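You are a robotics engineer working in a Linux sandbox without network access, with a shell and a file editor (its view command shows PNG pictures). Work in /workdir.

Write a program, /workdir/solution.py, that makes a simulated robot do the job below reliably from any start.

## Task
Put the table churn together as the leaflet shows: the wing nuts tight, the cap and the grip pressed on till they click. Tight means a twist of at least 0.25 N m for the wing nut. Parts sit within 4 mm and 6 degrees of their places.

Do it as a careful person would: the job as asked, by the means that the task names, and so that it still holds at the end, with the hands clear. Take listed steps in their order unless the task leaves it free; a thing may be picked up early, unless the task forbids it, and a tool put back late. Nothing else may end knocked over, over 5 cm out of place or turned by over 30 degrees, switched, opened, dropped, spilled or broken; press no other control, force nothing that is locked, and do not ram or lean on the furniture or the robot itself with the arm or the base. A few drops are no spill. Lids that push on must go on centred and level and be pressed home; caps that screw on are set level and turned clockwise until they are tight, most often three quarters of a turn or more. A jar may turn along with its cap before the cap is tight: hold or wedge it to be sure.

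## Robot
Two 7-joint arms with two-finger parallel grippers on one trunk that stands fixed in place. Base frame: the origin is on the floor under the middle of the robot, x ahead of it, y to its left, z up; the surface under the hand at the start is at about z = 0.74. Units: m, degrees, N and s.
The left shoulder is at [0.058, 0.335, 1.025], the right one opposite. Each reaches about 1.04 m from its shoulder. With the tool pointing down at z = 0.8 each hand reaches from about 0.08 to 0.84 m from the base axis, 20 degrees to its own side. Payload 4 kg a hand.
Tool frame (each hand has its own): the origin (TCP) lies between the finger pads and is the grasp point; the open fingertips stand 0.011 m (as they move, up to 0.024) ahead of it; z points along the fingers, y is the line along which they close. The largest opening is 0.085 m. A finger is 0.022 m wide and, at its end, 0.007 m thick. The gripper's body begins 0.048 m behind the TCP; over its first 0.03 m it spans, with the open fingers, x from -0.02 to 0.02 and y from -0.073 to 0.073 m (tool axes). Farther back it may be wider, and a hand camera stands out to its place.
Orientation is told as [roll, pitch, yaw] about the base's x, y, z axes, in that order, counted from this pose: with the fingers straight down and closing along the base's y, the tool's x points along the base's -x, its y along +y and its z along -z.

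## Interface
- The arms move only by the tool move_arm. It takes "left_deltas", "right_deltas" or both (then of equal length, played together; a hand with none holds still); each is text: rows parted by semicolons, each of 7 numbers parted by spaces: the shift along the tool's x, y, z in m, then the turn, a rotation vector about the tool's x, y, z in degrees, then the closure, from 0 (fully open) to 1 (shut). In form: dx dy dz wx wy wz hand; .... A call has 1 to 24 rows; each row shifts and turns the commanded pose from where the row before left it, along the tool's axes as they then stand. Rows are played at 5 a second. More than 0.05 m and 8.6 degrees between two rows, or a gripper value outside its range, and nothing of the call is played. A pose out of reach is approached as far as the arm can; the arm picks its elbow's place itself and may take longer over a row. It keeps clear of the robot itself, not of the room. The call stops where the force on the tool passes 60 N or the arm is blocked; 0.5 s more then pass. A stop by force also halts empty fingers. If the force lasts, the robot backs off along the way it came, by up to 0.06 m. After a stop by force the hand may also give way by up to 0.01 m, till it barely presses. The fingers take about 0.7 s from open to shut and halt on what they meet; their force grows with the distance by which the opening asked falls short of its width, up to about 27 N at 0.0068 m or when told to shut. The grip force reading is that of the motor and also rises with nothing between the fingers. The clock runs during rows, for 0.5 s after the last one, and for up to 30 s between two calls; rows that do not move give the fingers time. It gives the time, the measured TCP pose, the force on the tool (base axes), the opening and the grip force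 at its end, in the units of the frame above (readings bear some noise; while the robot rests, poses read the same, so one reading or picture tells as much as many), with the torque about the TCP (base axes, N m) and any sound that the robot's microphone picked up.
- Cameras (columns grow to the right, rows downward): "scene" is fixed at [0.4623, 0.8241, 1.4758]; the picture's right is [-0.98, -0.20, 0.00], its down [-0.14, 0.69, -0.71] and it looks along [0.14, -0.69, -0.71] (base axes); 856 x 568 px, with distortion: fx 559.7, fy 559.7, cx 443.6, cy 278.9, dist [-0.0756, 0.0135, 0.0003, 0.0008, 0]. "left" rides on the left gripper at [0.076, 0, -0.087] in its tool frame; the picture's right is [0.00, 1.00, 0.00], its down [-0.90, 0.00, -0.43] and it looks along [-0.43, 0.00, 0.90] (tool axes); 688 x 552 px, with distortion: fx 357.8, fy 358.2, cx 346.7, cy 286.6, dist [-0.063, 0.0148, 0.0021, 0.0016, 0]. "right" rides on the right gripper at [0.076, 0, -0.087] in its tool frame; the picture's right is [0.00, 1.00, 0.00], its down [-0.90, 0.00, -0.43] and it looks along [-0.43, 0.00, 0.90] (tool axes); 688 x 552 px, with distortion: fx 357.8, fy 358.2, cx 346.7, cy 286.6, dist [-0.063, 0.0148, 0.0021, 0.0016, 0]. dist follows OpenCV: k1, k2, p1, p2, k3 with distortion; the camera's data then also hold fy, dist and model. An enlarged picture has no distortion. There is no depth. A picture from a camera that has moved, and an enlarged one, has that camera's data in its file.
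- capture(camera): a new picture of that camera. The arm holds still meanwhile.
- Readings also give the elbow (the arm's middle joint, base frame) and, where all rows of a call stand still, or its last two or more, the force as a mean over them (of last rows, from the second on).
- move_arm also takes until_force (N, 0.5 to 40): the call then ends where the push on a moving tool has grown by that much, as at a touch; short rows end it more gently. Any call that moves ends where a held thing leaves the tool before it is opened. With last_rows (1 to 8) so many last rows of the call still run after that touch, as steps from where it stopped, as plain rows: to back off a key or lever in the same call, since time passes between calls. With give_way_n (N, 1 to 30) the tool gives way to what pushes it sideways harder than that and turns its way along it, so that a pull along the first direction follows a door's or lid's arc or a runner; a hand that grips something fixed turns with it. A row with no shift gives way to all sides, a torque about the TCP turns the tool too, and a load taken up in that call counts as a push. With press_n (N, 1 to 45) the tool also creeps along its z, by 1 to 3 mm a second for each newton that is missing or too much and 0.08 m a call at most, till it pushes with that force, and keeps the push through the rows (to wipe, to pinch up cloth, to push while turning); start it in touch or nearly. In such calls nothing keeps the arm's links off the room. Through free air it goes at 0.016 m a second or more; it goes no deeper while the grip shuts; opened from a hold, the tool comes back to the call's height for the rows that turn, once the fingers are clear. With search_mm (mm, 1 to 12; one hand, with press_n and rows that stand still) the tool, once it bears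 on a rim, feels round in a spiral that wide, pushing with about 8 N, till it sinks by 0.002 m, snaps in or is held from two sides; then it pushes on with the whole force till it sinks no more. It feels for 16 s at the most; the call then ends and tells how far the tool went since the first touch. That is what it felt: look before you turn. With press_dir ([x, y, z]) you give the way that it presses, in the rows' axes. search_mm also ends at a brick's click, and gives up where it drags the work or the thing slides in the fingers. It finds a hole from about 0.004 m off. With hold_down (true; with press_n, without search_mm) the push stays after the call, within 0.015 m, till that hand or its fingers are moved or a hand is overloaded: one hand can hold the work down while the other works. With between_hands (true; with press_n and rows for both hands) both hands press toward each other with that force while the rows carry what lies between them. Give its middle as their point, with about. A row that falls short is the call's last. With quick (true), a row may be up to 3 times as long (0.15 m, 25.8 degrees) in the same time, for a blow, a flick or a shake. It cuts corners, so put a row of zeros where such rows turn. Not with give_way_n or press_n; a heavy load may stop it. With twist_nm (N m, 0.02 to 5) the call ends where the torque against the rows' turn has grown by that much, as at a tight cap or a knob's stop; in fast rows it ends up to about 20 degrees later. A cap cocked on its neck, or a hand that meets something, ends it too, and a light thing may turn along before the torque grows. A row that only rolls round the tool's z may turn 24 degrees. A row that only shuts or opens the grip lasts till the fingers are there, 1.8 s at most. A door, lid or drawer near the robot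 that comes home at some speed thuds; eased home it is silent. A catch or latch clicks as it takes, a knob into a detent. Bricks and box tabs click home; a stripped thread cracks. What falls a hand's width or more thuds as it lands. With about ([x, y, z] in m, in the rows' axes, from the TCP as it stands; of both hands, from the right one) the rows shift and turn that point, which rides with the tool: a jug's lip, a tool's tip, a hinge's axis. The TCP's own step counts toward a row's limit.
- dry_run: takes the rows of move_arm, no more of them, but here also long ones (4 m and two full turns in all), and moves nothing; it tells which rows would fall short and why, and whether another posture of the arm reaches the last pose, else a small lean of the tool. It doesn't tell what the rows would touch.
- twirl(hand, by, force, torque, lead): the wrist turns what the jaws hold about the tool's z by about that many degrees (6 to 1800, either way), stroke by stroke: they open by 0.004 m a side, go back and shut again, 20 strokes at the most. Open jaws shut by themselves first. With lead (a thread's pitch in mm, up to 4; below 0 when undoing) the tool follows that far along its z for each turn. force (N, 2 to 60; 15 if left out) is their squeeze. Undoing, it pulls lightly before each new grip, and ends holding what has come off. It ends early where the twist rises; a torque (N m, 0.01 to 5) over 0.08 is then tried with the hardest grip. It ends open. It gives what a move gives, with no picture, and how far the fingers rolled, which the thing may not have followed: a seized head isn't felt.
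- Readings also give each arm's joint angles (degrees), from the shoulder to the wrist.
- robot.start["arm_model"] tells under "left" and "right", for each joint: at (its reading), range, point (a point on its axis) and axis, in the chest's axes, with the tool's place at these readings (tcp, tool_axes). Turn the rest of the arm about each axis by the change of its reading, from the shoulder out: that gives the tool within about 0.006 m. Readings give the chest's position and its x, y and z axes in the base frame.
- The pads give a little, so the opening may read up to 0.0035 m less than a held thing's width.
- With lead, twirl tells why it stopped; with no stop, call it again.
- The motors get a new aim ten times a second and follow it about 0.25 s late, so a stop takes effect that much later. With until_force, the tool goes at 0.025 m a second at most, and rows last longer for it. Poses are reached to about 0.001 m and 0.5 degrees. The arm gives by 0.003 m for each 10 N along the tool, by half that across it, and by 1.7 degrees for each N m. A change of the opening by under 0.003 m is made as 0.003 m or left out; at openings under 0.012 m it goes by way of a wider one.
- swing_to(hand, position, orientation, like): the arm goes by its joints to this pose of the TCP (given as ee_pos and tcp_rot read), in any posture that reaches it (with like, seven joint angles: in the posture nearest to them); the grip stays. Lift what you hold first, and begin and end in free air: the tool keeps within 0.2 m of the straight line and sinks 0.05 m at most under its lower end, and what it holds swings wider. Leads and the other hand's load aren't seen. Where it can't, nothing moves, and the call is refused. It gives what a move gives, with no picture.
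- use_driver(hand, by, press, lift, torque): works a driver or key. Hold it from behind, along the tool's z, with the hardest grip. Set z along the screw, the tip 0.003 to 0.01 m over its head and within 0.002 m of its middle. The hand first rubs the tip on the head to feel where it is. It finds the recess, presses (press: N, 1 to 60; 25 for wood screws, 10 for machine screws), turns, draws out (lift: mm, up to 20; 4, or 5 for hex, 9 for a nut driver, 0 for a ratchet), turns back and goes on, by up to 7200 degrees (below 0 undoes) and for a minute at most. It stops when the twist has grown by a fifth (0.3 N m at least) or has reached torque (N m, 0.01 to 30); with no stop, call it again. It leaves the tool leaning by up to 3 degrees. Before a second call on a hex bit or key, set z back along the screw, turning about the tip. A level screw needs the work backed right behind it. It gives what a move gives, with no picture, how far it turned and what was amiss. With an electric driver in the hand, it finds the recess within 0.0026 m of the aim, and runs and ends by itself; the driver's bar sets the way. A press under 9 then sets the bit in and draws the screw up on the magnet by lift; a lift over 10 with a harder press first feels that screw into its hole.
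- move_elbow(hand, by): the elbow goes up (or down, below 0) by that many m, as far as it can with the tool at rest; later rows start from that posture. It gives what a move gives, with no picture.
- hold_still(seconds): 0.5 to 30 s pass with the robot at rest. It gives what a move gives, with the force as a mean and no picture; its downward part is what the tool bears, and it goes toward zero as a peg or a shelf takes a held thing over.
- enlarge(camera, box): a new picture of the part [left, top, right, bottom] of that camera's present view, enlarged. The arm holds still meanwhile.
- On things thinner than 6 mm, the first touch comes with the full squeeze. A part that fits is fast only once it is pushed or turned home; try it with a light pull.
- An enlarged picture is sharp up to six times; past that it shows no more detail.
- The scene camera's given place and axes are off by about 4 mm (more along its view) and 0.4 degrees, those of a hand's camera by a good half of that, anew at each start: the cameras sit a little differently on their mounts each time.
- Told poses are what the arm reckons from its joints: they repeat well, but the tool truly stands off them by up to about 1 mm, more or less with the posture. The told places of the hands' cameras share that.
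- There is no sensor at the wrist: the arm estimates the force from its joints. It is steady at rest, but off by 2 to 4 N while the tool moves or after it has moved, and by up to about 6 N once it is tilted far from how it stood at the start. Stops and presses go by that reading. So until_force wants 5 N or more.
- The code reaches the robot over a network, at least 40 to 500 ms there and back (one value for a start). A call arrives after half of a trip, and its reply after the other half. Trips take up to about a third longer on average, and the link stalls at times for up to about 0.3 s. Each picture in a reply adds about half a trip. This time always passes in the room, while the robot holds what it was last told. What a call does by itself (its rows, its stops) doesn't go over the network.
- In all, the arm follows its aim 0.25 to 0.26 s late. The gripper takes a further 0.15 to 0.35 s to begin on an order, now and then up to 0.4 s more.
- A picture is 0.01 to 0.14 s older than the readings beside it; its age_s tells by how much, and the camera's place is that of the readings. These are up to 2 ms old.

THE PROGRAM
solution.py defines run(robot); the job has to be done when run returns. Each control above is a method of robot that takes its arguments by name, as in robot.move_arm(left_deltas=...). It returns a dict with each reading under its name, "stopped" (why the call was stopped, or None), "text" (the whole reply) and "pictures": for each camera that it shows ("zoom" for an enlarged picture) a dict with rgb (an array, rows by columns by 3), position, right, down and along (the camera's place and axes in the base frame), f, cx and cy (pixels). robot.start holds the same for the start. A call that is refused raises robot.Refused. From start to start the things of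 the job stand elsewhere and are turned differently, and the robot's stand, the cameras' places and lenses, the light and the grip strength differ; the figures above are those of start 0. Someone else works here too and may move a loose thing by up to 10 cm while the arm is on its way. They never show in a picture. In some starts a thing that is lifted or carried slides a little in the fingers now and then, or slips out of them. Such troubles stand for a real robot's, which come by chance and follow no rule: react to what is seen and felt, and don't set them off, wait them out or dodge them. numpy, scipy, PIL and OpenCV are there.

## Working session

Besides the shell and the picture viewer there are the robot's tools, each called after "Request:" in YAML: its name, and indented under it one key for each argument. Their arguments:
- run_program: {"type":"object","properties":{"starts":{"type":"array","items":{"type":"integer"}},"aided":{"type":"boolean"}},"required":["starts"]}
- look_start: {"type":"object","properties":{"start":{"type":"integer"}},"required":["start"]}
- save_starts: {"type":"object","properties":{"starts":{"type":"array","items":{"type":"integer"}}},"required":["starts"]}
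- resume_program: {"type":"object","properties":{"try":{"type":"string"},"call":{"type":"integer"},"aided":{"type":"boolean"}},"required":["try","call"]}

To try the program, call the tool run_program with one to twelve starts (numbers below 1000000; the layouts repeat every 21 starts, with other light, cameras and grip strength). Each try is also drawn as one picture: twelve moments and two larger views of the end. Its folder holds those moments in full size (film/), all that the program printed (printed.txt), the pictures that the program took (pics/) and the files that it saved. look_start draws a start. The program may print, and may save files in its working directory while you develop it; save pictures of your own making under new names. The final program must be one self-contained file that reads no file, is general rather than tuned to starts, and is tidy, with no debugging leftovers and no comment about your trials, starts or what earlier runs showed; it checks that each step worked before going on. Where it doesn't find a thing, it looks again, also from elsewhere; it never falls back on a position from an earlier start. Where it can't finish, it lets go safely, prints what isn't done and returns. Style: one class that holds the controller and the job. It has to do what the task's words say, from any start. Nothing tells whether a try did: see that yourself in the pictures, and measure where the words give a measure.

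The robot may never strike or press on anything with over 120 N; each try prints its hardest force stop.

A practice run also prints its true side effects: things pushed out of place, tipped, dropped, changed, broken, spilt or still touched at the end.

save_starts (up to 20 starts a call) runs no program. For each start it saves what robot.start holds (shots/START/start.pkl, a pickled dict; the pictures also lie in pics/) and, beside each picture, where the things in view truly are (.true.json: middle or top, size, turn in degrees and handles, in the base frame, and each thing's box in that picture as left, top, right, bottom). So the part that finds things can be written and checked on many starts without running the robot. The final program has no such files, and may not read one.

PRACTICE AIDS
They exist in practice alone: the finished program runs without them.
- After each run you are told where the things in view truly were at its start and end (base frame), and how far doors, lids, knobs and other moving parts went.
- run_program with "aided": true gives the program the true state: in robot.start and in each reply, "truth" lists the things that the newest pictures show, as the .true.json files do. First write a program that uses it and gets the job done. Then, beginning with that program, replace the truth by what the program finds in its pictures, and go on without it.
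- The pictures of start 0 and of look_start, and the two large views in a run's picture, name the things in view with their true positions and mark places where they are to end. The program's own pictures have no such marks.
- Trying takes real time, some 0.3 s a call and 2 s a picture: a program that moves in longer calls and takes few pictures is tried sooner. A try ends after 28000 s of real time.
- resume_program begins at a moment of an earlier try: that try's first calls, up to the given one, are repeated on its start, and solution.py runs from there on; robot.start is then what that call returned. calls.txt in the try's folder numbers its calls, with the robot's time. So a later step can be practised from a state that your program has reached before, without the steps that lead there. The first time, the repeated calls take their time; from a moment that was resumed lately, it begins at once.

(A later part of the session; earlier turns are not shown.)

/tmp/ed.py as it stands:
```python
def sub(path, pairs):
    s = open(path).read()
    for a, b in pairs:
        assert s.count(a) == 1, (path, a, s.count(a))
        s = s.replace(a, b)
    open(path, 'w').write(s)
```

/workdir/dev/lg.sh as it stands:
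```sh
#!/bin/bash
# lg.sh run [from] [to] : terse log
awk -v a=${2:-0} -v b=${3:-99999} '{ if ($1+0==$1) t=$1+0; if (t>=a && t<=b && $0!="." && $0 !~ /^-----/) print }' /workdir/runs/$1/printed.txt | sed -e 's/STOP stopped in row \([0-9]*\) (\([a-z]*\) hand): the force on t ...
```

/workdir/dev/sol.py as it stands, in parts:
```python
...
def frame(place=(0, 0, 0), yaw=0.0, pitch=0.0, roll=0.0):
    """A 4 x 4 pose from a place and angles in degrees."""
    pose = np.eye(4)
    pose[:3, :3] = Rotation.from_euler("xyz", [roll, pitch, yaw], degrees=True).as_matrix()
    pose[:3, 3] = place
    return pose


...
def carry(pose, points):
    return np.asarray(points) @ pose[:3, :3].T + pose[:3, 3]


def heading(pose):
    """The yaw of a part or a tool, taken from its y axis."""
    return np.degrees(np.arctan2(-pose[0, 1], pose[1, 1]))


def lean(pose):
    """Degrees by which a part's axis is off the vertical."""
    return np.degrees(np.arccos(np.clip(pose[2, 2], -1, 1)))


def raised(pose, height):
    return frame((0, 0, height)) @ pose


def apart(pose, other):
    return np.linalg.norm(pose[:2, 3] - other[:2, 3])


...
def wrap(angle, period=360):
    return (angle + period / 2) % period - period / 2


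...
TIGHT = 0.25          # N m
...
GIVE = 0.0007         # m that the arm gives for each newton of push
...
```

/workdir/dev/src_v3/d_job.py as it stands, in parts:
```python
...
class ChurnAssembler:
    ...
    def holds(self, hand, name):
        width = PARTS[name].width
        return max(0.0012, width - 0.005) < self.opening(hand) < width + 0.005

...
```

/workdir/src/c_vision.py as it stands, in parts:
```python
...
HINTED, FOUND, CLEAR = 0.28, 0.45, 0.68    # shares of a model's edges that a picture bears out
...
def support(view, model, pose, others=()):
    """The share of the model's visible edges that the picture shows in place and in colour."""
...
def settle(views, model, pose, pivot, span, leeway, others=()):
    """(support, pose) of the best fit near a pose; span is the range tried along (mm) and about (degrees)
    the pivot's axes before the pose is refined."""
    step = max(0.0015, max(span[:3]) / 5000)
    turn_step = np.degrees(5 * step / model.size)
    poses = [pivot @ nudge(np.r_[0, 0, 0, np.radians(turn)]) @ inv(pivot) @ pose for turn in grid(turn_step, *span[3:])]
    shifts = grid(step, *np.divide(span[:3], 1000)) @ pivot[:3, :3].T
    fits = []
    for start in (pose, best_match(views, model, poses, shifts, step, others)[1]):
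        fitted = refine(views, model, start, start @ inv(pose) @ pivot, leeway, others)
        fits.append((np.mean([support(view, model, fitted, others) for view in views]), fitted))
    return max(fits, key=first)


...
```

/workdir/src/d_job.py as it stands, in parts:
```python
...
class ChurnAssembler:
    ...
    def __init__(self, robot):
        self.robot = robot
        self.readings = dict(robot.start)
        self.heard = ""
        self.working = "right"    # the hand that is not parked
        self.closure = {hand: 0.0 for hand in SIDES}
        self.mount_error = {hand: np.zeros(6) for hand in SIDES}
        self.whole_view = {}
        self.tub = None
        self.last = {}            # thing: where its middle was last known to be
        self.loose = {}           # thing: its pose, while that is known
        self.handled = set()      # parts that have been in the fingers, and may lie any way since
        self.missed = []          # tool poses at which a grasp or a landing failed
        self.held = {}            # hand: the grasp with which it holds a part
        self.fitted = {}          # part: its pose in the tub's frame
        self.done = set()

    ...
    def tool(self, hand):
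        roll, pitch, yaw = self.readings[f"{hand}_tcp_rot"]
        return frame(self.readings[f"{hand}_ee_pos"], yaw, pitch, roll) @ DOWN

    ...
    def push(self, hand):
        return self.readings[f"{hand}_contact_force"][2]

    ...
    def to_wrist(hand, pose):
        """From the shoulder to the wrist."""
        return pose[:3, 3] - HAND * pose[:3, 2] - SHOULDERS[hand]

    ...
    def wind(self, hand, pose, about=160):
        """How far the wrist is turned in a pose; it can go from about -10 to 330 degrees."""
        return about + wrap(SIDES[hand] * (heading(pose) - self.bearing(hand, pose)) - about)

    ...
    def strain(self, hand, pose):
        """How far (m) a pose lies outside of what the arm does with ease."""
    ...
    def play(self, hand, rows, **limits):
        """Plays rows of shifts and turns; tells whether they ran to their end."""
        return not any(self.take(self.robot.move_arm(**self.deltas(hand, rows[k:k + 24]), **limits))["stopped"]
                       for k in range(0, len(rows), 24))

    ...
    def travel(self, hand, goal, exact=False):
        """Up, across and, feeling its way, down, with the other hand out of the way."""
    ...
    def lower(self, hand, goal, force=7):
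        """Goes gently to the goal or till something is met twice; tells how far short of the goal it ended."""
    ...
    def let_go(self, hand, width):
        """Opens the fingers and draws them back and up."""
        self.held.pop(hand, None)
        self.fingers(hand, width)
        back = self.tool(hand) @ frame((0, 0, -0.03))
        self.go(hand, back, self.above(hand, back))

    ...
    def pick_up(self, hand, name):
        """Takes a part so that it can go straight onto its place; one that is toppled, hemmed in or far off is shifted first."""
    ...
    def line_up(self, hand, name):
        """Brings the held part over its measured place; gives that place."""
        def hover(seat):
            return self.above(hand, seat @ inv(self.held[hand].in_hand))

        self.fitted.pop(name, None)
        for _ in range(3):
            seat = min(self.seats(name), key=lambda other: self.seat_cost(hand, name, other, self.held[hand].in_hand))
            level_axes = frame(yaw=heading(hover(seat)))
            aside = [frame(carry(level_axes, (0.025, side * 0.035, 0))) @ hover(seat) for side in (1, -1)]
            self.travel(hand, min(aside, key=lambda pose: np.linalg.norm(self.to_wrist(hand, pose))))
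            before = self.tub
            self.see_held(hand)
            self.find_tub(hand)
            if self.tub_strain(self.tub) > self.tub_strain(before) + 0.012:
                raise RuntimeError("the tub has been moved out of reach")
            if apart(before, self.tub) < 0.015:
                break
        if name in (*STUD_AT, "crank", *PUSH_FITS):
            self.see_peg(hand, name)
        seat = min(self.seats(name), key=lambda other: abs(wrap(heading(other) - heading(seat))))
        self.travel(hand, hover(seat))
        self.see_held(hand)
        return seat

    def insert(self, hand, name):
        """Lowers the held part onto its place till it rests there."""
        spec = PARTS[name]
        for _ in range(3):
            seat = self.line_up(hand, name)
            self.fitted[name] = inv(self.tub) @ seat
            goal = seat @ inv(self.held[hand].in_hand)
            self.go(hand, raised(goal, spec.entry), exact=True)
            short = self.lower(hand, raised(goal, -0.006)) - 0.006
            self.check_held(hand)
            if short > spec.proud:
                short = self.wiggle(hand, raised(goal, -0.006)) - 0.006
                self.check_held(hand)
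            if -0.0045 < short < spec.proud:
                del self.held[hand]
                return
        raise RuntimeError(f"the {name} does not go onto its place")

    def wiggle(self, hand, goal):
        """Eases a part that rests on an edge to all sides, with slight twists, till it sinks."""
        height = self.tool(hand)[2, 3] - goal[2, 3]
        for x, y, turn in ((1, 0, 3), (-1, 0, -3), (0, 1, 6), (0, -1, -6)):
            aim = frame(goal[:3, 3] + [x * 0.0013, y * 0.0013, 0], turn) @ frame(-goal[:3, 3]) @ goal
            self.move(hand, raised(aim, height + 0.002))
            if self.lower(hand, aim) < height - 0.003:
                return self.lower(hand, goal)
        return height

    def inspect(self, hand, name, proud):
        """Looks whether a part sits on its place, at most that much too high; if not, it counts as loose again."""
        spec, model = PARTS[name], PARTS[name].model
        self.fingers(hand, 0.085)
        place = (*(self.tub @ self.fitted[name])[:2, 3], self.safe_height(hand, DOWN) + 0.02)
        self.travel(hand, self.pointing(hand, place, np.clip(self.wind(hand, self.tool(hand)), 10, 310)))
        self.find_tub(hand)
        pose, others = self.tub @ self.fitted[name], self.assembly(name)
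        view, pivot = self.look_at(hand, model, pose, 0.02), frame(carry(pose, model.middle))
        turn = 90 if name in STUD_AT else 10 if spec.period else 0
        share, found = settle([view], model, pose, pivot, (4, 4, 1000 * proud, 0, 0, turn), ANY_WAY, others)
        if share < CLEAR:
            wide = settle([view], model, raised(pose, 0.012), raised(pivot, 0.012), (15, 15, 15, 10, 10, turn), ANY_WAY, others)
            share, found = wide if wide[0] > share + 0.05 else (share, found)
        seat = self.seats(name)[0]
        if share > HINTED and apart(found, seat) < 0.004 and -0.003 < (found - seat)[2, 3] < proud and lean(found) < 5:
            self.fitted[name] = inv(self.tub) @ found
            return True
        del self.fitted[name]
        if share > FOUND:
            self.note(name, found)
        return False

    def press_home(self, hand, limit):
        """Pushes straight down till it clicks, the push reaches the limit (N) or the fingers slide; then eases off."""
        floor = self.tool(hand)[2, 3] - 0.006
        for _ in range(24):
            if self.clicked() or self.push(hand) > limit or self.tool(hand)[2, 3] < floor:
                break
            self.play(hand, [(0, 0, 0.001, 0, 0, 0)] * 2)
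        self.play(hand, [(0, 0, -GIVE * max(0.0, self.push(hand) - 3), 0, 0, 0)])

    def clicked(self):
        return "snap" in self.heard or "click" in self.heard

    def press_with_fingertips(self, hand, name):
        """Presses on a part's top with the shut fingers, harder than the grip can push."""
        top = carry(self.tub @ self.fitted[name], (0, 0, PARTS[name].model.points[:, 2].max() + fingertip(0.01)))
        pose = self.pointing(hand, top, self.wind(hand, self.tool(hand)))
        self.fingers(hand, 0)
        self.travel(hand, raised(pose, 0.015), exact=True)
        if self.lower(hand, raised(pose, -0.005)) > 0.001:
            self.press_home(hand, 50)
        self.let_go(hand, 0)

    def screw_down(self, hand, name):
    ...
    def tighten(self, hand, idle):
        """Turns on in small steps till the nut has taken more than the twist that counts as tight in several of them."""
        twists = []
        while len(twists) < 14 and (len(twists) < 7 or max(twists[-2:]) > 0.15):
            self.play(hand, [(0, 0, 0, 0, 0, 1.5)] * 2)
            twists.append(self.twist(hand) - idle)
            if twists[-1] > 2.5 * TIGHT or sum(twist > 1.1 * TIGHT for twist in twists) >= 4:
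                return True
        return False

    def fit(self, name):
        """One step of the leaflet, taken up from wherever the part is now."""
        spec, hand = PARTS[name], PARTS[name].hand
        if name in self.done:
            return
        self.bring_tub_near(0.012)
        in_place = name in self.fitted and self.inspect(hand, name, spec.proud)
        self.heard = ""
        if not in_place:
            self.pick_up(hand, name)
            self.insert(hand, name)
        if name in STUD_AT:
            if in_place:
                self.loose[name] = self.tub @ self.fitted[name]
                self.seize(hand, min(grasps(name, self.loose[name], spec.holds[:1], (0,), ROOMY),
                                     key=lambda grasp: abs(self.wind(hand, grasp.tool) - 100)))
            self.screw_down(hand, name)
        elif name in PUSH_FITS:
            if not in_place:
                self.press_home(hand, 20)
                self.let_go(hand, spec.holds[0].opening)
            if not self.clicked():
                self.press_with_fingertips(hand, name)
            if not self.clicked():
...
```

```bash
cd /workdir && for r in runs/027_*; do echo "$r: $(awk '/===  fit cap/{p=1} /===  square/{p=0} p&&/ play /{gsub(/[\[\]]/," "); printf "%s/%s ", $6, $12} p&&/HEARD/{printf "SNAP "} p&&/TRUE (shaft|wooden)/{printf "=> %s\n      ", $(NF-1)}' $r/printed.txt)"; done | cut -c1-330; W=160 dev/lg.sh 027_start7 905 1000 | grep -vE "search|play"
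```

```text
runs/027_start10: 938./6. 938./8.6 937.9/11.1 938./13.7 SNAP 936.8/15.3 => [0.911,
      => 12.0
      => -88.0
      955.6/3.8 955.6/6.5 955.5/9.1 955.4/11.6 SNAP 954.5/13.1 => [0.911,
      
runs/027_start12: 937.4/4.1 937.6/6.9 937.5/9.8 937.5/13. 937.4/16. 937.2/18.7 936.5/20.4 SNAP => [0.913,
      955.7/5.1 955.6/8.1 955.1/10.8 955.1/12.3 SNAP 954./15.4 => [0.911,
      
runs/027_start14: 940.2/2.2 940.1/5.1 940./7.9 939.8/10.7 939.7/13.2 939.6/16.2 SNAP 938.8/18.3 => [0.911,
      => -152.0
      => -119.0
      953.6/3.5 953.5/6.7 953.5/9.9 953.4/13.1 953.4/16.2 953.3/19.4 953.2/21.8 SNAP => [0.911,
      
runs/027_start15: 939.4/3.4 939.4/6.4 939.4/9.4 939.3/12.2 939.3/14.9 939.1/18. 939./21. 953./3.9 952.9/6.7 953./9.7 952.9/12.4 952.8/15.3 952.7/18.3 952.7/20.8 952.6/23.2 SNAP 951.9/24. => [0.911,
      SNAP => [0.911,
      
runs/027_start16: 939.8/3.6 939.8/7.3 939.6/11.3 939.5/15. 939.4/19.3 SNAP 938.5/21.6 => [0.911,
      => 8.0
      => -112.0
      SNAP => [0.911,
      
runs/027_start17: 940.2/5. 940.1/8.5 940./10.5 SNAP 939./11.7 => [0.911,
      955.6/3.6 955.5/6.5 955.4/9.3 954.3/10.1 954.2/13.9 SNAP 953.2/14.8 => [0.911,
      
runs/027_start19: 
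runs/027_start6: 939.5/5.2 939.4/8.3 939.4/11.1 939.3/14.1 939.2/16.3 SNAP 938.2/18.1 => [0.911,
      => -166.0
      => -121.0
      SNAP => [0.911,
      
runs/027_start7: 938.9/2.5 938.9/5.1 938.9/7.8 938.8/10.4 938.7/12.4 938./14.5 937.2/15.2 935.6/15.6 934.7/17.3 934.7/20.1 952.9/2.4 952.9/5.1 952.8/7.8 952.7/10.4 952.6/13.1 952.6/15.4 952.5/18.5 SNAP 951.4/19.9 => [0.911,
      => -127.0
      => -120.0
      SNAP => [0.911,
      
runs/027_start9: 939.9/2.9 939.8/5.5 939.7/8.2 939.6/11.3 939.5/14.1 SNAP 938.7/16.1 => [0.911,
      => 114.0
      => -126.0
      955.6/4.1 955.6/7. 955.5/10.1 955.4/12.8 955.3/15.8 SNAP 954.1/16.9 => [0.911,
      
 905.8 fit#74 v77 bridged tub 0.90 [581.2 30.3 739.8] y107.7 l0.0 moved [-0.1 0. -0.2] [0. 0. 0.]
 905.8 fit#75 v78 crank 0.88 [582.2 29.6 895.7] y-71.8 l0.1 moved [-0. 0. -0.] [-0.1 -0. -0.1]
 905.8 TRUE churn tub [0.58, 0.031, 0.825] -73.0 0 [0.74, 0.91]
 905.8 TRUE black crank [0.589, 0.005, 0.918] -72.0 0 [0.896, 0.941]
 905.8 TRUE bamboo tube tray [0.77, -0.353, 0.402] -90.0 0 [0.39, 0.414]
 905.8 === fit cap real 1122 cpu 80
 912.3 fit#76 v80 cap 0.85 [622.2 -287.2 743.8] y-0.0 l0.0 moved [0.1 0.3 1. ] [-0. 0. 0.2]
 912.3 options 48 best 0.00 took 0.00 cpu 81
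 912.3 LIFT cap [622.2 -287.2 743.8] y-0.0 l0.0 hold 0 tool [622.2 -287.2 771.4] y-0.0 l0.0 wind 5 pitch 0 slant -0 open 40 cost 0.00 land 0.00
 927.4 fit#77 v81 cap 0.84 [622.2 -287. 743.2] y0.5 l0.0 moved [-0.1 0.1 -0.6] [-0. 0. 0.5]
 932.9 lower from [0.3 0.1 33. ] to [-0.9 0.3 -0. ] tcp [621.3 -286.7 770.8] y0.7 l0.1 F [1.2 -2.6 0.4] Mz 0.00 o 40.5 J [-25, 70, -66, 79, 65, 72, 134]
 934.4 shut tcp [621.3 -286.9 770.5] y0.3 l0.1 F [2. -2.8 0.5] Mz 0.05 o 21.6 J [-25, 70, -66, 78, 65, 72, 134]
 938.8 fit#78 v82 cap 0.59 [589.4 -11.6 953.2] y-26.9 l0.3 moved [-1. 0.6 -0.4] [0.1 -0.4 -0.3]
 938.8 fit#79 v82 cap 0.59 [589.4 -11.6 953.2] y-26.9 l0.3 moved [-1. 0.6 -0.4] [0.1 -0.4 -0.3]
 938.8 fit#80 v82 cap 0.59 [589.4 -11.6 953.2] y-26.9 l0.3 moved [-1. 0.6 -0.4] [0.1 -0.4 -0.3]
 938.8 fit#81 v83 bridged tub 0.68 [581.2 30.3 739.9] y107.7 l0.0 moved [-0. 0. 0.1] [0. 0. -0.]
 938.8 fit#82 v84 shaft end 0.90 [582.3 30.1 757.1] y19.9 l0.1 moved [0. 0.7 0.3] [0. -0. 1.6]
 943.6 fit#83 v85 cap 0.65 [581.8 30.1 953. ] y-27.8 l0.3 moved [-0. 0.6 -0.2] [0.2 0.2 0.5]
 943.6 fit#84 v85 cap 0.63 [581.8 30.1 953.1] y-28.5 l0.3 moved [-0. 0.7 -0.2] [0.2 0.2 1.2]
 943.6 fit#85 v85 cap 0.63 [581.8 30.1 953. ] y-27.3 l0.3 moved [-0. 0.6 -0.2] [0.2 0.3 -0. ]
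 948.7 touch 6
 950.9 touch 3
 952.5 lower from [0.5 -0. 24.9] to [0.3 0.2 7. ] tcp [581. 29.7 939. ] y-27.2 l0.5 F [2.9 -3.9 0.2] Mz -0.01 o 21.6 J [15, 60, -62, 47, 50, 91, 95]
 973.2 shut tcp [580.8 28.9 973.2] y-27.3 l0.7 F [1.8 -2.6 0.5] Mz 0.05 o 0.0 J [17, 58, -62, 43, 49, 94, 97]
 981.0 touch 6
 983.2 touch 3
 984.9 lower from [0.2 -0.1 20.1] to [0.2 0.6 6.3] tcp [582.4 30.9 953. ] y-27.2 l0.2 F [1.8 -2.3 0.2] Mz -0.06 o 0.0 J [17, 60, -60, 44, 49, 93, 97]
 994.7 HEARD snap
 998.6 shut tcp [582.8 31. 951.7] y-27.3 l0.3 F [1.9 -1.2 4.7] Mz 0.06 o 0.0 J [17, 59, -60, 45, 48, 92, 97]
```

```bash
cd /workdir && for r in 9 16; do awk '/===  fit second/{p=1} /===  fit crank/{p=0} p&&(/ play |STOP|TRUE churn/)' runs/027_start$r/printed.txt | sed -e 's/  */ /g; s/STOP stopped in row \([0-9]*\).*/stop \1/; s/ J .*//' | tail -24 | cut -c1-110; echo; done
```

```text
 505.6 stop 3
 510.6 play tcp [665.4 -56.3 931.5] y144.5 l0.4 F [-3.4 -0.8 0.4] Mz -0.03 o 18.0
 522.8 play tcp [665.7 -56.4 931. ] y144.3 l0.2 F [-3.4 -0.8 -0.3] Mz 0.03 o 18.0
 533.9 play tcp [666.2 -56.9 931. ] y144.7 l0.1 F [ 0. -0.8 0.5] Mz 0.13 o 18.0
 543.8 play tcp [666.3 -56.6 930. ] y144.4 l0.0 F [0.8 0.2 2.8] Mz -0.18 o 18.0
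 553.8 play tcp [666. -56.6 928.6] y143.9 l0.2 F [-3. -3.1 0.8] Mz 0.01 o 18.0
 565.2 play tcp [665.7 -55.8 928.2] y144.4 l0.1 F [-3.6 -2.4 1.5] Mz -0.05 o 18.0
 575.2 play tcp [666. -56.9 927. ] y144.3 l0.1 F [-1.7 1.2 1.7] Mz -0.01 o 18.0
 586.3 play tcp [666.9 -57.2 926.8] y144.3 l0.3 F [ 1.1 -3.5 2.2] Mz -0.06 o 18.0
 597.3 play tcp [667.1 -57.6 925.6] y144.2 l0.2 F [ 1.8 -2.4 1.7] Mz -0.07 o 18.0
 608.4 play tcp [666.5 -57.7 926.2] y144.6 l0.1 F [-0.4 -0.6 1.7] Mz -0.24 o 18.0
 618.4 play tcp [666.6 -57.3 924.7] y144.6 l0.1 F [ 0.9 -0.1 0.8] Mz -0.14 o 18.0
 628.2 play tcp [666.4 -57.3 923.7] y144.8 l0.0 F [-0.6 -0.2 3.1] Mz -0.01 o 18.0
 635.6 stop 3
 636.8 play tcp [665.9 -56.1 925.3] y-58.3 l0.1 F [ 0.9 0.5 -0.6] Mz -0.36 o 17.3
 637.9 play tcp [665.8 -55.7 925.3] y-60.7 l0.1 F [0.3 0.7 0.5] Mz 0.05 o 17.7
 638.9 play tcp [665.9 -55.6 925.3] y-63.7 l0.1 F [0.4 0.1 0.4] Mz 0.19 o 17.7
 640.1 play tcp [665.8 -55.5 925.3] y-66.7 l0.1 F [ 0. -1.1 -0.1] Mz 0.21 o 17.7
 641.1 play tcp [665.9 -55.4 925.2] y-69.8 l0.1 F [ 1.1 -0.5 0.2] Mz 0.16 o 18.0
 642.3 play tcp [666. -55.6 925.2] y-72.6 l0.1 F [ 0. -0.9 -0.4] Mz 0.28 o 18.0
 643.4 play tcp [666.1 -55.6 925.2] y-75.4 l0.1 F [ 0.3 -1.2 -1. ] Mz 0.24 o 18.0
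 644.4 play tcp [666.1 -55.7 925.2] y-78.2 l0.1 F [ 0.1 -0.6 -1.1] Mz 0.26 o 18.0
 645.4 play tcp [666.2 -55.8 925.2] y-81.4 l0.3 F [ 0.3 -1.2 0.8] Mz 0.40 o 18.0
 651.9 TRUE churn tub [0.579, -0.026, 0.825] 161.0 0 [0.74, 0.91]

 525.5 stop 5
 527.1 stop 2
 531.3 play tcp [414.6 -67.5 931.1] y156.8 l0.7 F [ 0.9 -1.5 -0.1] Mz 0.01 o 17.7
 541.0 play tcp [414.1 -67. 929.7] y156.8 l0.6 F [-1.1 -2.3 1.6] Mz -0.14 o 17.7
 550.6 play tcp [414.8 -67.2 928.1] y157.0 l0.8 F [-1.2 -5.9 0.6] Mz -0.03 o 17.7
 563.7 play tcp [414.2 -68.1 927.9] y156.8 l0.2 F [ 1.8 -2.8 0.3] Mz -0.01 o 17.7
 573.9 play tcp [414. -67.6 928.4] y156.9 l0.1 F [ 0. -2. 1.] Mz -0.09 o 17.7
 584.2 play tcp [414.2 -67.3 927.2] y157.0 l0.2 F [ 2. -3. 1.2] Mz -0.09 o 17.7
 594.8 play tcp [414.4 -67.2 926.9] y156.9 l0.3 F [ 2. -1.5 0.9] Mz -0.13 o 17.1
 605.1 play tcp [414.8 -67.2 927.6] y156.4 l0.3 F [ 1.8 -1.1 0.8] Mz -0.12 o 17.7
 614.5 play tcp [414.4 -67.6 926.1] y156.5 l0.3 F [-0.8 -2.3 -1.1] Mz -0.10 o 17.7
 623.9 play tcp [414.5 -67.2 924.8] y156.9 l0.2 F [ 0.2 -2.7 0.9] Mz -0.11 o 17.7
 635.8 play tcp [414.5 -67.1 924.9] y156.8 l0.6 F [-2.5 -2. 2.5] Mz -0.09 o 17.7
 646.6 play tcp [414.6 -67.4 924.4] y156.6 l0.5 F [ 1.4 -0.8 0.8] Mz -0.09 o 17.1
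 652.4 stop 4
 653.8 play tcp [412.8 -64.7 923.9] y-63.1 l0.4 F [-1.6 2. 1.3] Mz -0.28 o 18.0
 654.8 play tcp [412.9 -64.9 923.9] y-65.3 l0.3 F [0.5 1.2 0.9] Mz 0.20 o 18.0
 655.8 play tcp [413. -65.2 923.9] y-67.7 l0.2 F [-0.4 -0.5 0.2] Mz 0.29 o 18.0
 656.8 play tcp [412.4 -65.4 923.9] y-70.6 l0.2 F [-0.9 0.4 -0.7] Mz 0.26 o 18.3
 657.8 play tcp [411.9 -65.4 923.9] y-73.4 l0.1 F [-1.5 -0.8 0.8] Mz 0.32 o 18.3
 664.7 TRUE churn tub [0.38, 0.02, 0.825] -69.0 0 [0.74, 0.91]
```

```bash
cd /workdir && python3 - <<'E'
import sys; sys.path.insert(0,'dev')
from ed import sub
sub('src/c_vision.py',[('''        fits.append((np.mean([support(view, model, fitted, others) for view in views]), fitted))
    return max(fits, key=first)
''','''        fits.append((np.mean([support(view, model, fitted, others) for view in views]), fitted))
    return fits[1] if fits[1][0] > fits[0][0] + 0.02 else fits[0]
''')])
sub('src/d_job.py',[
('''            level_axes = frame(yaw=heading(hover(seat)))
            aside = [frame(carry(level_axes, (0.025, side * 0.035, 0))) @ hover(seat) for side in (1, -1)]
            self.travel(hand, min(aside, key=lambda pose: np.linalg.norm(self.to_wrist(hand, pose))))
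''','''            clear_view = [frame((0, 0, -0.02), side * 60) if name == "bridge" else frame((-0.025, side * 0.035, 0)) for side in (1, -1)]
            self.travel(hand, min((hover(seat) @ aside for aside in clear_view),
                                  key=lambda pose: np.linalg.norm(self.to_wrist(hand, pose)) + abs(self.wind(hand, pose) - 160) / 3000
                                  + self.strain(hand, pose)))
'''),
('''                short = self.wiggle(hand, raised(goal, -0.006)) - 0.006''','''                short = self.wiggle(hand, raised(goal, -0.006), 3 if name == "crank" else 0.4) - 0.006'''),
('''    def wiggle(self, hand, goal):
        """Eases a part that rests on an edge to all sides, with slight twists, till it sinks."""''','''    def wiggle(self, hand, goal, twist):
        """Eases a part that rests on an edge to all sides, and twists it by some degrees, till it sinks."""'''),
('''((1, 0, 3), (-1, 0, -3), (0, 1, 6), (0, -1, -6)):
            aim = frame(goal[:3, 3] + [x * 0.0013, y * 0.0013, 0], turn) @''','''((1, 0, 1), (-1, 0, -1), (0, 1, 2), (0, -1, -2)):
            aim = frame(goal[:3, 3] + [x * 0.0013, y * 0.0013, 0], turn * twist) @'''),
('''        if share > HINTED and apart(found, seat) < 0.004 and -0.003 < (found - seat)[2, 3] < proud and lean(found) < 5:''',
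'''        askew = lean(found) > 5 or name == "bridge" and abs(wrap(heading(found) - heading(seat), 180)) > 3
        if share > HINTED and apart(found, seat) < 0.004 and -0.003 < (found - seat)[2, 3] < proud and not askew:'''),
('''        """Pushes straight down till it clicks, the push reaches the limit (N) or the fingers slide; then eases off."""
        floor = self.tool(hand)[2, 3] - 0.006
        for _ in range(24):
            if self.clicked() or self.push(hand) > limit or self.tool(hand)[2, 3] < floor:
                break
            self.play(hand, [(0, 0, 0.001, 0, 0, 0)] * 2)
        self.play(hand, [(0, 0, -GIVE * max(0.0, self.push(hand) - 3), 0, 0, 0)])

    def clicked(self):
        return "snap" in self.heard or "click" in self.heard
''','''        """Pushes straight down till the push reaches the limit (N) or the fingers slide, then eases off.

        It ends early, and tells so, once it has pushed on firmly after a click."""
        floor, home = self.tool(hand)[2, 3] - 0.006, False
        for _ in range(24):
            clicked = "snap" in self.heard or "click" in self.heard
            self.play(hand, [(0, 0, 0.001, 0, 0, 0)] * 2)
            home = clicked and self.push(hand) > 12
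            if home or self.push(hand) > limit or self.tool(hand)[2, 3] < floor:
                break
        self.play(hand, [(0, 0, -GIVE * max(0.0, self.push(hand) - 3), 0, 0, 0)])
        return home
'''),
('''        """Presses on a part's top with the shut fingers, harder than the grip can push."""''','''        """Presses on a part's top with the shut fingers, harder than the grip can push; tells whether it went home."""'''),
('''        if self.lower(hand, raised(pose, -0.005)) > 0.001:
            self.press_home(hand, 50)
        self.let_go(hand, 0)
''','''        home = self.lower(hand, raised(pose, -0.005)) > 0.001 and self.press_home(hand, 50)
        self.let_go(hand, 0)
        return home
'''),
('''        while len(twists) < 14 and (len(twists) < 7 or max(twists[-2:]) > 0.15):''','''        while len(twists) < 16 and (len(twists) < 7 or max(twists[-2:]) > 0.15):'''),
('''sum(twist > 1.1 * TIGHT for twist in twists) >= 4:
                return True
        return False
''','''sum(twist > 1.6 * TIGHT for twist in twists) >= 3:
                return True
        return np.median(twists[-7:]) > 1.1 * TIGHT
'''),
('''"""Turns on in small steps till the nut has taken more than the twist that counts as tight in several of them."""''','''"""Turns on in small steps; tells whether the nut took well over the twist that counts as tight."""'''),
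('''        self.heard = ""
        if not in_place:
            self.pick_up(hand, name)
            self.insert(hand, name)
''','''        if not in_place:
            self.pick_up(hand, name)
            self.heard = ""
            self.insert(hand, name)
'''),
('''            if not in_place:
                self.press_home(hand, 20)
                self.let_go(hand, spec.holds[0].opening)
            if not self.clicked():
                self.press_with_fingertips(hand, name)
            if not self.clicked():
                raise RuntimeError(f"the {name} did not click")
''','''            home = not in_place and self.press_home(hand, 22)
            self.let_go(hand, spec.holds[0].opening)
            if not (home or self.press_with_fingertips(hand, name)):
                raise RuntimeError(f"the {name} did not click")
'''),
])
E
python3 dev/build.py dev drop; cp -r src dev/src_v4
```

```text
(no output)
```

Request:
run_program:
  starts: [19,10,3]
  aided: true

```text
start 19: the program ran to its end; ended at 3673 s after 1325 calls; force stops 0; side effects: churn lid was dropped, not set down; churn crank was dropped, not set down; churn dasher was dropped, not set down; churn can was dropped, not set down; churn bridge was dropped, not set down; picture: runs/028_start19/film.png
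truly, at the start (base frame, m): churn tub middle [0.585, -0.066, 0.825], turned -161.0 degrees; cream can middle [0.614, 0.353, 0.796], turned -71.0 degrees; dasher middle [0.575, 0.239, 0.826], turned -51.0 degrees; can lid middle [0.476, 0.308, 0.757], turned -71.0 degrees; red bridge middle [0.56, -0.258, 0.751], turned -1.0 degrees; black crank middle [0.484, -0.366, 0.766], turned 90.0 degrees; wing nut middle [0.644, -0.329, 0.754], turned -21.0 degrees; wing nut middle [0.643, -0.395, 0.754], turned 9.0 degrees; shaft cap middle [0.581, -0.334, 0.752], turned 32.0 degrees; wooden grip middle [0.443, -0.355, 0.756], turned 147.0 degrees; crank tray middle [0.559, -0.328, 0.747], turned -91.0 degrees; cream can tray middle [0.563, 0.288, 0.747], turned -71.0 degrees
truly, at the end (base frame, m): churn tub middle [0.559, -0.048, 0.825], turned -163.0 degrees; cream can middle [0.559, -0.049, 0.806], turned -164.0 degrees; dasher middle [0.56, -0.048, 0.84], turned -72.0 degrees; can lid middle [0.559, -0.049, 0.865], turned -41.0 degrees; red bridge middle [0.593, -0.241, 0.751], turned 4.0 degrees; black crank middle [0.483, -0.309, 0.766], turned 134.0 degrees; wing nut middle [0.558, -0.391, 0.754], turned 164.0 degrees; wing nut middle [0.618, -0.393, 0.754], turned -56.0 degrees; shaft cap middle [0.592, -0.332, 0.752], turned 110.0 degrees; wooden grip middle [0.469, -0.388, 0.767], turned -35.0 degrees; crank tray middle [0.56, -0.33, 0.747], turned -91.0 degrees; cream can tray middle [0.56, 0.287, 0.747], turned -70.0 degrees
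------------------------------------------------------------------------------------------------------------------------------------------------------------------------------------------------------------------------------------------------------------------------------------------------------------------------------------------------------------------------------------------------------------------------------------------------------------------------------------------------------------------------------------------------------------------------------------------------------------------------------------------------------------------------------------------------------------------------------------------------------------------------------------------------------------------------------------------------------------------------------------------------------------------------------------------------------------------------------------------------------------------------------------------------------------------------------------------------------------------------------------------------------------------------------------------------------------------------------------------------------------------------------------------------------------------------------------------------------------------------------------------------------------------------------------------------------------------------------------------------------------------------------------------------------------------------------------------------------------------------------------------------------------------------------------------------------------------------------------------------------------------------------------------------------------------------------------------------------------------------------------------------------------------------------------------------------------------------------------------------------------------------------------------------------------------------------------------------------------------------------------------------------------------------------------------------------------------------------------------------------------------------------------------------------------------------------------------------------------------------------------------------------------------------------------------------------------------------------------------------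---------------------------------------------------------------------------------------------------

start 10: the program ran to its end; ended at 3702 s after 1743 calls; force stops 0; side effects: churn cap on the floor; churn grip on the floor; churn lid was dropped, not set down; churn dasher was dropped, not set down; churn bridge was dropped, not set down; churn can was dropped, not set down; picture: runs/028_start10/film.png
truly, at the start (base frame, m): churn tub middle [0.622, 0.036, 0.825], turned 109.0 degrees; cream can middle [0.697, 0.392, 0.796], turned -84.0 degrees; dasher middle [0.632, 0.289, 0.826], turned -64.0 degrees; can lid middle [0.552, 0.379, 0.757], turned -84.0 degrees; red bridge middle [0.635, -0.191, 0.751], turned 1.0 degrees; black crank middle [0.552, -0.332, 0.766], turned -120.0 degrees; wing nut middle [0.721, -0.26, 0.754], turned -19.0 degrees; wing nut middle [0.722, -0.326, 0.754], turned 11.0 degrees; shaft cap middle [0.632, -0.276, 0.752], turned 135.0 degrees; wooden grip middle [0.614, -0.323, 0.756], turned 173.0 degrees; cream can tray middle [0.632, 0.339, 0.747], turned -84.0 degrees; crank tray middle [0.636, -0.261, 0.747], turned -89.0 degrees
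truly, at the end (base frame, m): churn tub middle [0.604, 0.014, 0.825], turned 105.0 degrees; cream can middle [0.604, 0.013, 0.806], turned -76.0 degrees; dasher middle [0.603, 0.014, 0.84], turned -75.0 degrees; can lid middle [0.603, 0.013, 0.864], turned -52.0 degrees; red bridge middle [0.604, 0.014, 0.889], turned -75.0 degrees; black crank middle [0.597, 0.038, 0.918], turned 105.0 degrees; wing nut middle [0.58, 0.104, 0.913], turned -16.0 degrees; wing nut middle [0.628, -0.076, 0.913], turned 151.0 degrees; shaft cap middle [0.054, -0.4, 0.009], turned -1.0 degrees; cream can tray middle [0.634, 0.34, 0.747], turned -84.0 degrees; crank tray middle [0.634, -0.257, 0.747], turned -91.0 degrees
-----------------------------------------------------------------------------------------------------------------------------------------------------------------------------------------------------------------------------------------------------------------------------------------------------------------------------------------------------------------------------------------------------------------------------------------------------------------------------------------------------------------------------------------------------------------------------------------------------------------------------------------------------------------------------------------------------------------------------------------------------------------------------------------------------------------------------------------------------------------------------------------------------------------------------------------------------------------------------------------------------------------------------------------------------------------------------------------------------------------------------------------------------------------------------------------------------------------------------------------------------------------------------------------------------------------------------------------------------------------------------------------------------------------------------------------------------------------------------------------------------------------------------------------------------------------------------------------------------------------------------------------------------------------------------------------------------------------------------------------------------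----------------------------------------------------------------------------------------------------------------------------------------------------------------------------------------------------------------------------------------------------------------------------------------------------------------------------------------------------------------------------------------------------------------------------------------------------------------------------------------------------------------------------------------------------------------------------------------------------------------------------------------------------------------------------------------------------------------------------------------------------------------------------------------------------------------------------------------------

start 3: the program ran to its end; ended at 1935 s after 818 calls; force stops 0; side effects: churn can was dropped, not set down; churn bridge was dropped, not set down; churn dasher was dropped, not set down; churn crank was dropped, not set down; churn lid was dropped, not set down; picture: runs/028_start3/film.png
truly, at the start (base frame, m): churn tub middle [0.565, 0.016, 0.825], turned 74.0 degrees; cream can middle [0.605, 0.39, 0.796], turned -77.0 degrees; dasher middle [0.553, 0.281, 0.826], turned -57.0 degrees; can lid middle [0.463, 0.361, 0.757], turned -77.0 degrees; red bridge middle [0.562, -0.195, 0.751], turned -2.0 degrees; black crank middle [0.463, -0.301, 0.766], turned 177.0 degrees; wing nut middle [0.644, -0.268, 0.754], turned -22.0 degrees; wing nut middle [0.642, -0.334, 0.754], turned 8.0 degrees; shaft cap middle [0.574, -0.261, 0.752], turned 26.0 degrees; wooden grip middle [0.557, -0.331, 0.767], turned -92.0 degrees; cream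 can tray middle [0.547, 0.331, 0.747], turned -77.0 degrees; crank tray middle [0.559, -0.265, 0.747], turned -92.0 degrees; leaflet middle [0.884, 0.117, 0.873], turned -90.0 degrees
truly, at the end (base frame, m): churn tub middle [0.544, 0.021, 0.825], turned 77.0 degrees; cream can middle [0.545, 0.022, 0.806], turned 176.0 degrees; dasher middle [0.545, 0.022, 0.84], turned -13.0 degrees; can lid middle [0.545, 0.022, 0.864], turned -43.0 degrees; red bridge middle [0.545, 0.022, 0.889], turned -103.0 degrees; black crank middle [0.552, 0.048, 0.918], turned 76.0 degrees; wing nut middle [0.564, 0.112, 0.913], turned 168.0 degrees; wing nut middle [0.523, -0.069, 0.906], turned 152.0 degrees; shaft cap middle [0.546, 0.023, 0.92], turned 148.0 degrees; wooden grip middle [0.559, 0.076, 0.934], turned -76.0 degrees; cream can tray middle [0.544, 0.322, 0.747], turned -79.0 degrees; crank tray middle [0.572, -0.279, 0.747], turned -96.0 degrees
------------------------------------------------------------------------------------------------------------------------------------------------------------------------------------------------------------------------------------------------------------------------------------------------------------------------------------------------------------------------------------------------------------------------------------------------------------------------------------------------------------------------------------------------------------------------------------------------------------------------------------------------------------------------------------------------------------------------------------------------------------------------------------------------------------------------------------------------------------------------------------------------------------------------------------------------------------------------------------------------------------------------------------------------------------------------------------------------------------------------------------------------------------------------------------------------------------------------------------------------------------------------------------------------------------------------------------------------------------------------------------------------------------------------------------------------------------------------------------------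---------------------------------------------------------------------------------------------------------------------------------------------------------------------------------------------------------------------------------------------------------------------------------------------------------------------------------------------------------------------------------------------------------------------------------------------------------------------------------------------------------------------------------------------------------------------------------------------------------------------------------------------------------------------------------------------------------------------------------------------------------------------------------------------------------------------------------------------------------------------------------------------------------------------------------------------------------------------------------------------------------------------------------------------------------------------------------------------------------
```

```bash
cd /workdir && cat > dev/rec.sh <<'E'
#!/bin/bash
# rec.sh run [from] [to]: recovery story
W=${W:-150} /workdir/dev/lg.sh "$@" | grep -E "===|DROP|STUDY|LIFT|Trouble|FAILED|SWING|Error|SLIP|TRUE [^c]|TRUE c[ar]" | sed -e 's/Trouble: the [a-z]* arm stopped: stopped in row [0-9]* ([a-z]* hand): /Trouble: /; s/; the commanded.*//; s/ tool \[[^]]*\] y[-0-9.]* l[0-9.]*//; s/ real .*//; s/ v\[[0-9, ]*\]//; s/\.[0-9]\([] ]\)/\1/g; s/\.\([] ]\)/\1/g; s/SWING.*/SWING/'
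E
chmod +x dev/rec.sh; W=220 dev/rec.sh 028_start19 | head -120
```

```text
 0 === straighten left
 0 === straighten right
 8 SWING
 8 === bring_tub_near
 48 === calibrate_camera right
 63 === calibrate_camera left
 89 === fit can
 98 LIFT can [615 352 744] y-1 l0 hold 0 wind 2 pitch -0 slant -0 open 30 cost 0.00 land 0.00
 125 DROP can [623 292 1021] y-3 l18.3
 146 STUDY#17 can 0.32 21s [829 36 779 ] y96 l86 mid [823 88 782]
 146 TRUE cream can [0.451, 0.35, 0.795] -109 82
 180 STUDY#18 can 0.31 20s [820 251 788] y-76 l95 mid [833 201 783]
 180 TRUE cream can [0.451, 0.35, 0.795] -109 82
 214 STUDY#19 can 0.22 16s [797 2 812] y77 l108 mid [808 50 795]
 214 TRUE cream can [0.451, 0.35, 0.795] -109 82
 243 STUDY#20 can 0.83 4s [500 330 788] y159 l82 mid [452 348 795]
 243 TRUE cream can [0.451, 0.35, 0.795] -109 82
 282 STUDY#22 can 0.72 19s [486 307 788] y131 l82 mid [453 346 795]
 282 TRUE cream can [0.452, 0.348, 0.796] -139 81
 282 LIFT can [486 307 788] y131 l82 hold 0 wind 119 pitch 42 slant -40 open 30 cost 0.57 land 0.13
 358 STUDY#24 can 0.84 5s [610 335 744] y0 l0 mid [610 335 796]
 358 TRUE cream can [0.609, 0.336, 0.796] -166 0
 358 LIFT can [610 335 744] y0 l0 hold 0 wind 11 pitch 0 slant 0 open 30 cost 0.01 land 0.00
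 399 TRUE cream can [0.559, -0.049, 0.806] -164 0 [0.754, 0.859]
 399 === fit dasher
 419 STUDY#35 dasher 0.81 18s [574 238 743] y39 l0 mid [574 238 809]
 419 TRUE dasher [0.573, 0.239, 0.826] -50 0
 419 LIFT dasher [574 238 743] y39 l0 hold 0 wind 5 pitch -0 slant -0 open 40 cost 0.02 land 0.00
 459 DROP dasher [561 228 1055] y-4 l20.9
 481 STUDY#37 dasher 0.55 54s [653 204 788] y-89 l104 mid [670 143 772]
 481 TRUE dasher [0.674, 0.129, 0.768] -178 104
 481 LIFT dasher [653 204 788] y-89 l104 hold 0 wind 126 pitch -14 slant 90 open 40 cost 1.23 land 0.70
Trouble: the left arm does not reach its aim
 550 STUDY#39 dasher 0.62 60s [653 204 788] y-88 l104 mid [670 143 772]
 550 TRUE dasher [0.674, 0.129, 0.768] -178 104
 550 LIFT dasher [653 204 788] y-88 l104 hold 0 wind 126 pitch -14 slant 90 open 26 cost 1.84 land 0.70
Trouble: the left arm does not reach its aim
 622 STUDY#41 dasher 0.65 67s [653 204 788] y-88 l103 mid [670 143 772]
 622 TRUE dasher [0.674, 0.129, 0.768] -178 104
 622 LIFT dasher [653 204 788] y-88 l103 hold 0 wind 127 pitch 6 slant 110 open 40 cost 2.16 land 2.07
 710 STUDY#43 dasher 0.70 12s [635 365 773] y-168 l90 mid [571 351 773]
 710 TRUE dasher [0.554, 0.349, 0.774] 102 90
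 710 LIFT dasher [635 365 773] y-168 l90 hold 0 wind 11 pitch -10 slant 80 open 40 cost 0.29 land 0.27
 796 STUDY#45 dasher 0.80 17s [579 324 743] y63 l0 mid [579 324 809]
 796 TRUE dasher [0.578, 0.325, 0.826] -116 0
 796 LIFT dasher [579 324 743] y63 l0 hold 0 wind 5 pitch -0 slant -0 open 40 cost 0.01 land 0.00
 855 TRUE dasher [0.56, -0.048, 0.84] -72 0 [0.758, 0.922]
 855 === fit lid
 859 LIFT lid [486 247 744] y0 l0 hold 0 wind 12 pitch -0 slant -0 open 55 cost 0.01 land 0.00
 880 DROP lid [505 246 972] y-4 l38.8
 897 STUDY#58 lid 0.85 3s [482 253 743] y-0 l0 mid [482 253 754]
 897 TRUE can lid [0.481, 0.255, 0.757] -57 0
 897 LIFT lid [482 253 743] y-0 l0 hold 0 wind 11 pitch -0 slant 0 open 55 cost 0.01 land 0.00
 942 TRUE can lid [0.559, -0.049, 0.865] -41 0 [0.851, 0.878]
 942 === fit bridge
 951 LIFT bridge [559 -258 744] y179 l0 hold 0 wind 9 pitch -0 slant 0 open 62 cost 0.22 land 0.00
 975 DROP bridge [566 -265 961] y4 l35.8
 994 STUDY#67 bridge 0.34 29s [590 -220 742] y-2 l0 mid [590 -220 751]
 994 TRUE red bridge [0.591, -0.218, 0.759] -2 156
1040 STUDY#68 bridge 0.36 29s [592 -211 760] y-179 l109 mid [592 -219 758 ]
1040 TRUE red bridge [0.591, -0.218, 0.759] -2 156
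1127 STUDY#69 bridge 0.29 29s [620 -221 743] y-0 l0 mid [620 -221 752]
1127 TRUE red bridge [0.591, -0.218, 0.759] -2 156
Trouble: the bridge is nowhere to be seen
1193 STUDY#70 bridge 0.31 26s [592 -217 748 ] y178 l15 mid [592 -219 756]
1193 TRUE red bridge [0.591, -0.218, 0.759] -2 156
1235 STUDY#71 bridge 0.95 34s [590 -216 751] y177 l23 mid [590 -219 759]
1235 TRUE red bridge [0.591, -0.218, 0.759] -2 156
1235 LIFT bridge [590 -216 751] y177 l23 hold 0 wind 15 pitch 0 slant -0 open 62 cost 0.65 land 0.00
Trouble: the fingers missed the bridge
1306 STUDY#73 bridge 0.32 28s [590 -221 743] y-2 l0 mid [590 -221 751]
1306 TRUE red bridge [0.591, -0.218, 0.758] -2 156
1350 STUDY#74 bridge 0.33 30s [591 -221 743 ] y-2 l0 mid [591 -221 751]
1350 TRUE red bridge [0.591, -0.218, 0.758] -2 156
1449 STUDY#75 bridge 0.34 22s [606 -221 743] y178 l0 mid [606 -221 752]
1449 TRUE red bridge [0.591, -0.218, 0.758] -2 156
1484 STUDY#76 bridge 0.37 23s [590 -217 749] y178 l12 mid [590 -219 757]
1484 TRUE red bridge [0.591, -0.218, 0.758] -2 156
Trouble: the bridge is nowhere to be seen
1535 STUDY#77 bridge 0.33 24s [591 -221 742] y-2 l0 mid [591 -221 751]
1535 TRUE red bridge [0.591, -0.218, 0.758] -2 156
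1577 STUDY#78 bridge 0.36 34s [591 -218 748] y179 l20 mid [591 -220 756]
1577 TRUE red bridge [0.591, -0.218, 0.758] -2 156
1637 STUDY#79 bridge 0.40 36s [591 -217 748] y178 l14 mid [591 -219 756]
1637 TRUE red bridge [0.591, -0.218, 0.758] -2 156
1719 STUDY#80 bridge 0.38 30s [592 -221 748] y178 l13 mid [592 -219 756]
1719 TRUE red bridge [0.591, -0.218, 0.758] -2 156
Trouble: the bridge is nowhere to be seen
1777 STUDY#81 bridge 0.36 33s [590 -217 748] y178 l14 mid [590 -219 757 ]
1777 TRUE red bridge [0.591, -0.218, 0.758] -2 156
1824 STUDY#82 bridge 0.33 36s [591 -221 742] y-2 l0 mid [591 -221 751]
1824 TRUE red bridge [0.591, -0.218, 0.758] -2 156
1924 STUDY#83 bridge 0.32 33s [613 -221 743] y179 l0 mid [613 -221 752]
1924 TRUE red bridge [0.591, -0.218, 0.758] -2 156
1968 STUDY#84 bridge 0.95 35s [590 -216 752] y177 l23 mid [590 -220 759]
1968 TRUE red bridge [0.591, -0.218, 0.758] -2 156
1968 LIFT bridge [590 -216 752] y177 l23 hold 0 wind 195 pitch -1 slant 0 open 62 cost 0.81 land 0.00
Trouble: the fingers missed the bridge
2037 STUDY#86 bridge 0.35 25s [591 -221 742] y-2 l0 mid [591 -221 751]
2037 TRUE red bridge [0.591, -0.218, 0.758] -2 157
2078 STUDY#87 bridge 0.37 38s [591 -221 742] y-2 l0 mid [591 -221 750]
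2078 TRUE red bridge [0.591, -0.218, 0.758] -2 157
2130 STUDY#88 bridge 0.30 35s [616 -222 743] y179 l0 mid [616 -222 752 ]
2130 TRUE red bridge [0.591, -0.218, 0.758] -2 157
2219 STUDY#89 bridge 0.96 37s [590 -216 752] y177 l23 mid [590 -220 759]
2219 TRUE red bridge [0.591, -0.218, 0.758] -2 157
2219 LIFT bridge [590 -216 752] y177 l23 hold 2 wind 16 pitch 1 slant -0 open 56 cost 0.73 land 0.00
Trouble: the fingers missed the bridge
2290 STUDY#91 bridge 0.93 36s [590 -217 751] y178 l22 mid [590 -221 759]
2290 TRUE red bridge [0.591, -0.219, 0.758] -2 158
2290 LIFT bridge [590 -217 751] y178 l22 hold 0 wind 14 pitch -20 slant -20 open 62 cost 0.77 land 0.07
Trouble: the fingers missed the bridge
2362 STUDY#93 bridge 0.88 23s [590 -219 751] y177 l20 mid [590 -222 759]
2362 TRUE red bridge [0.591, -0.22, 0.758] -2 159
2362 LIFT bridge [590 -219 751] y177 l20 hold 0 wind 14 pitch 20 slant 20 open 62 cost 0.76 land 0.07
Trouble: the fingers missed the bridge
2425 STUDY#95 bridge 0.91 32s [590 -219 751] y177 l20 mid [590 -222 759]
2425 TRUE red bridge [0.591, -0.221, 0.758] -2 159
2425 LIFT bridge [590 -219 751] y177 l20 hold 2 wind 195 pitch -0 slant -0 open 56 cost 0.99 land 0.00
Trouble: the fingers missed the bridge
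```

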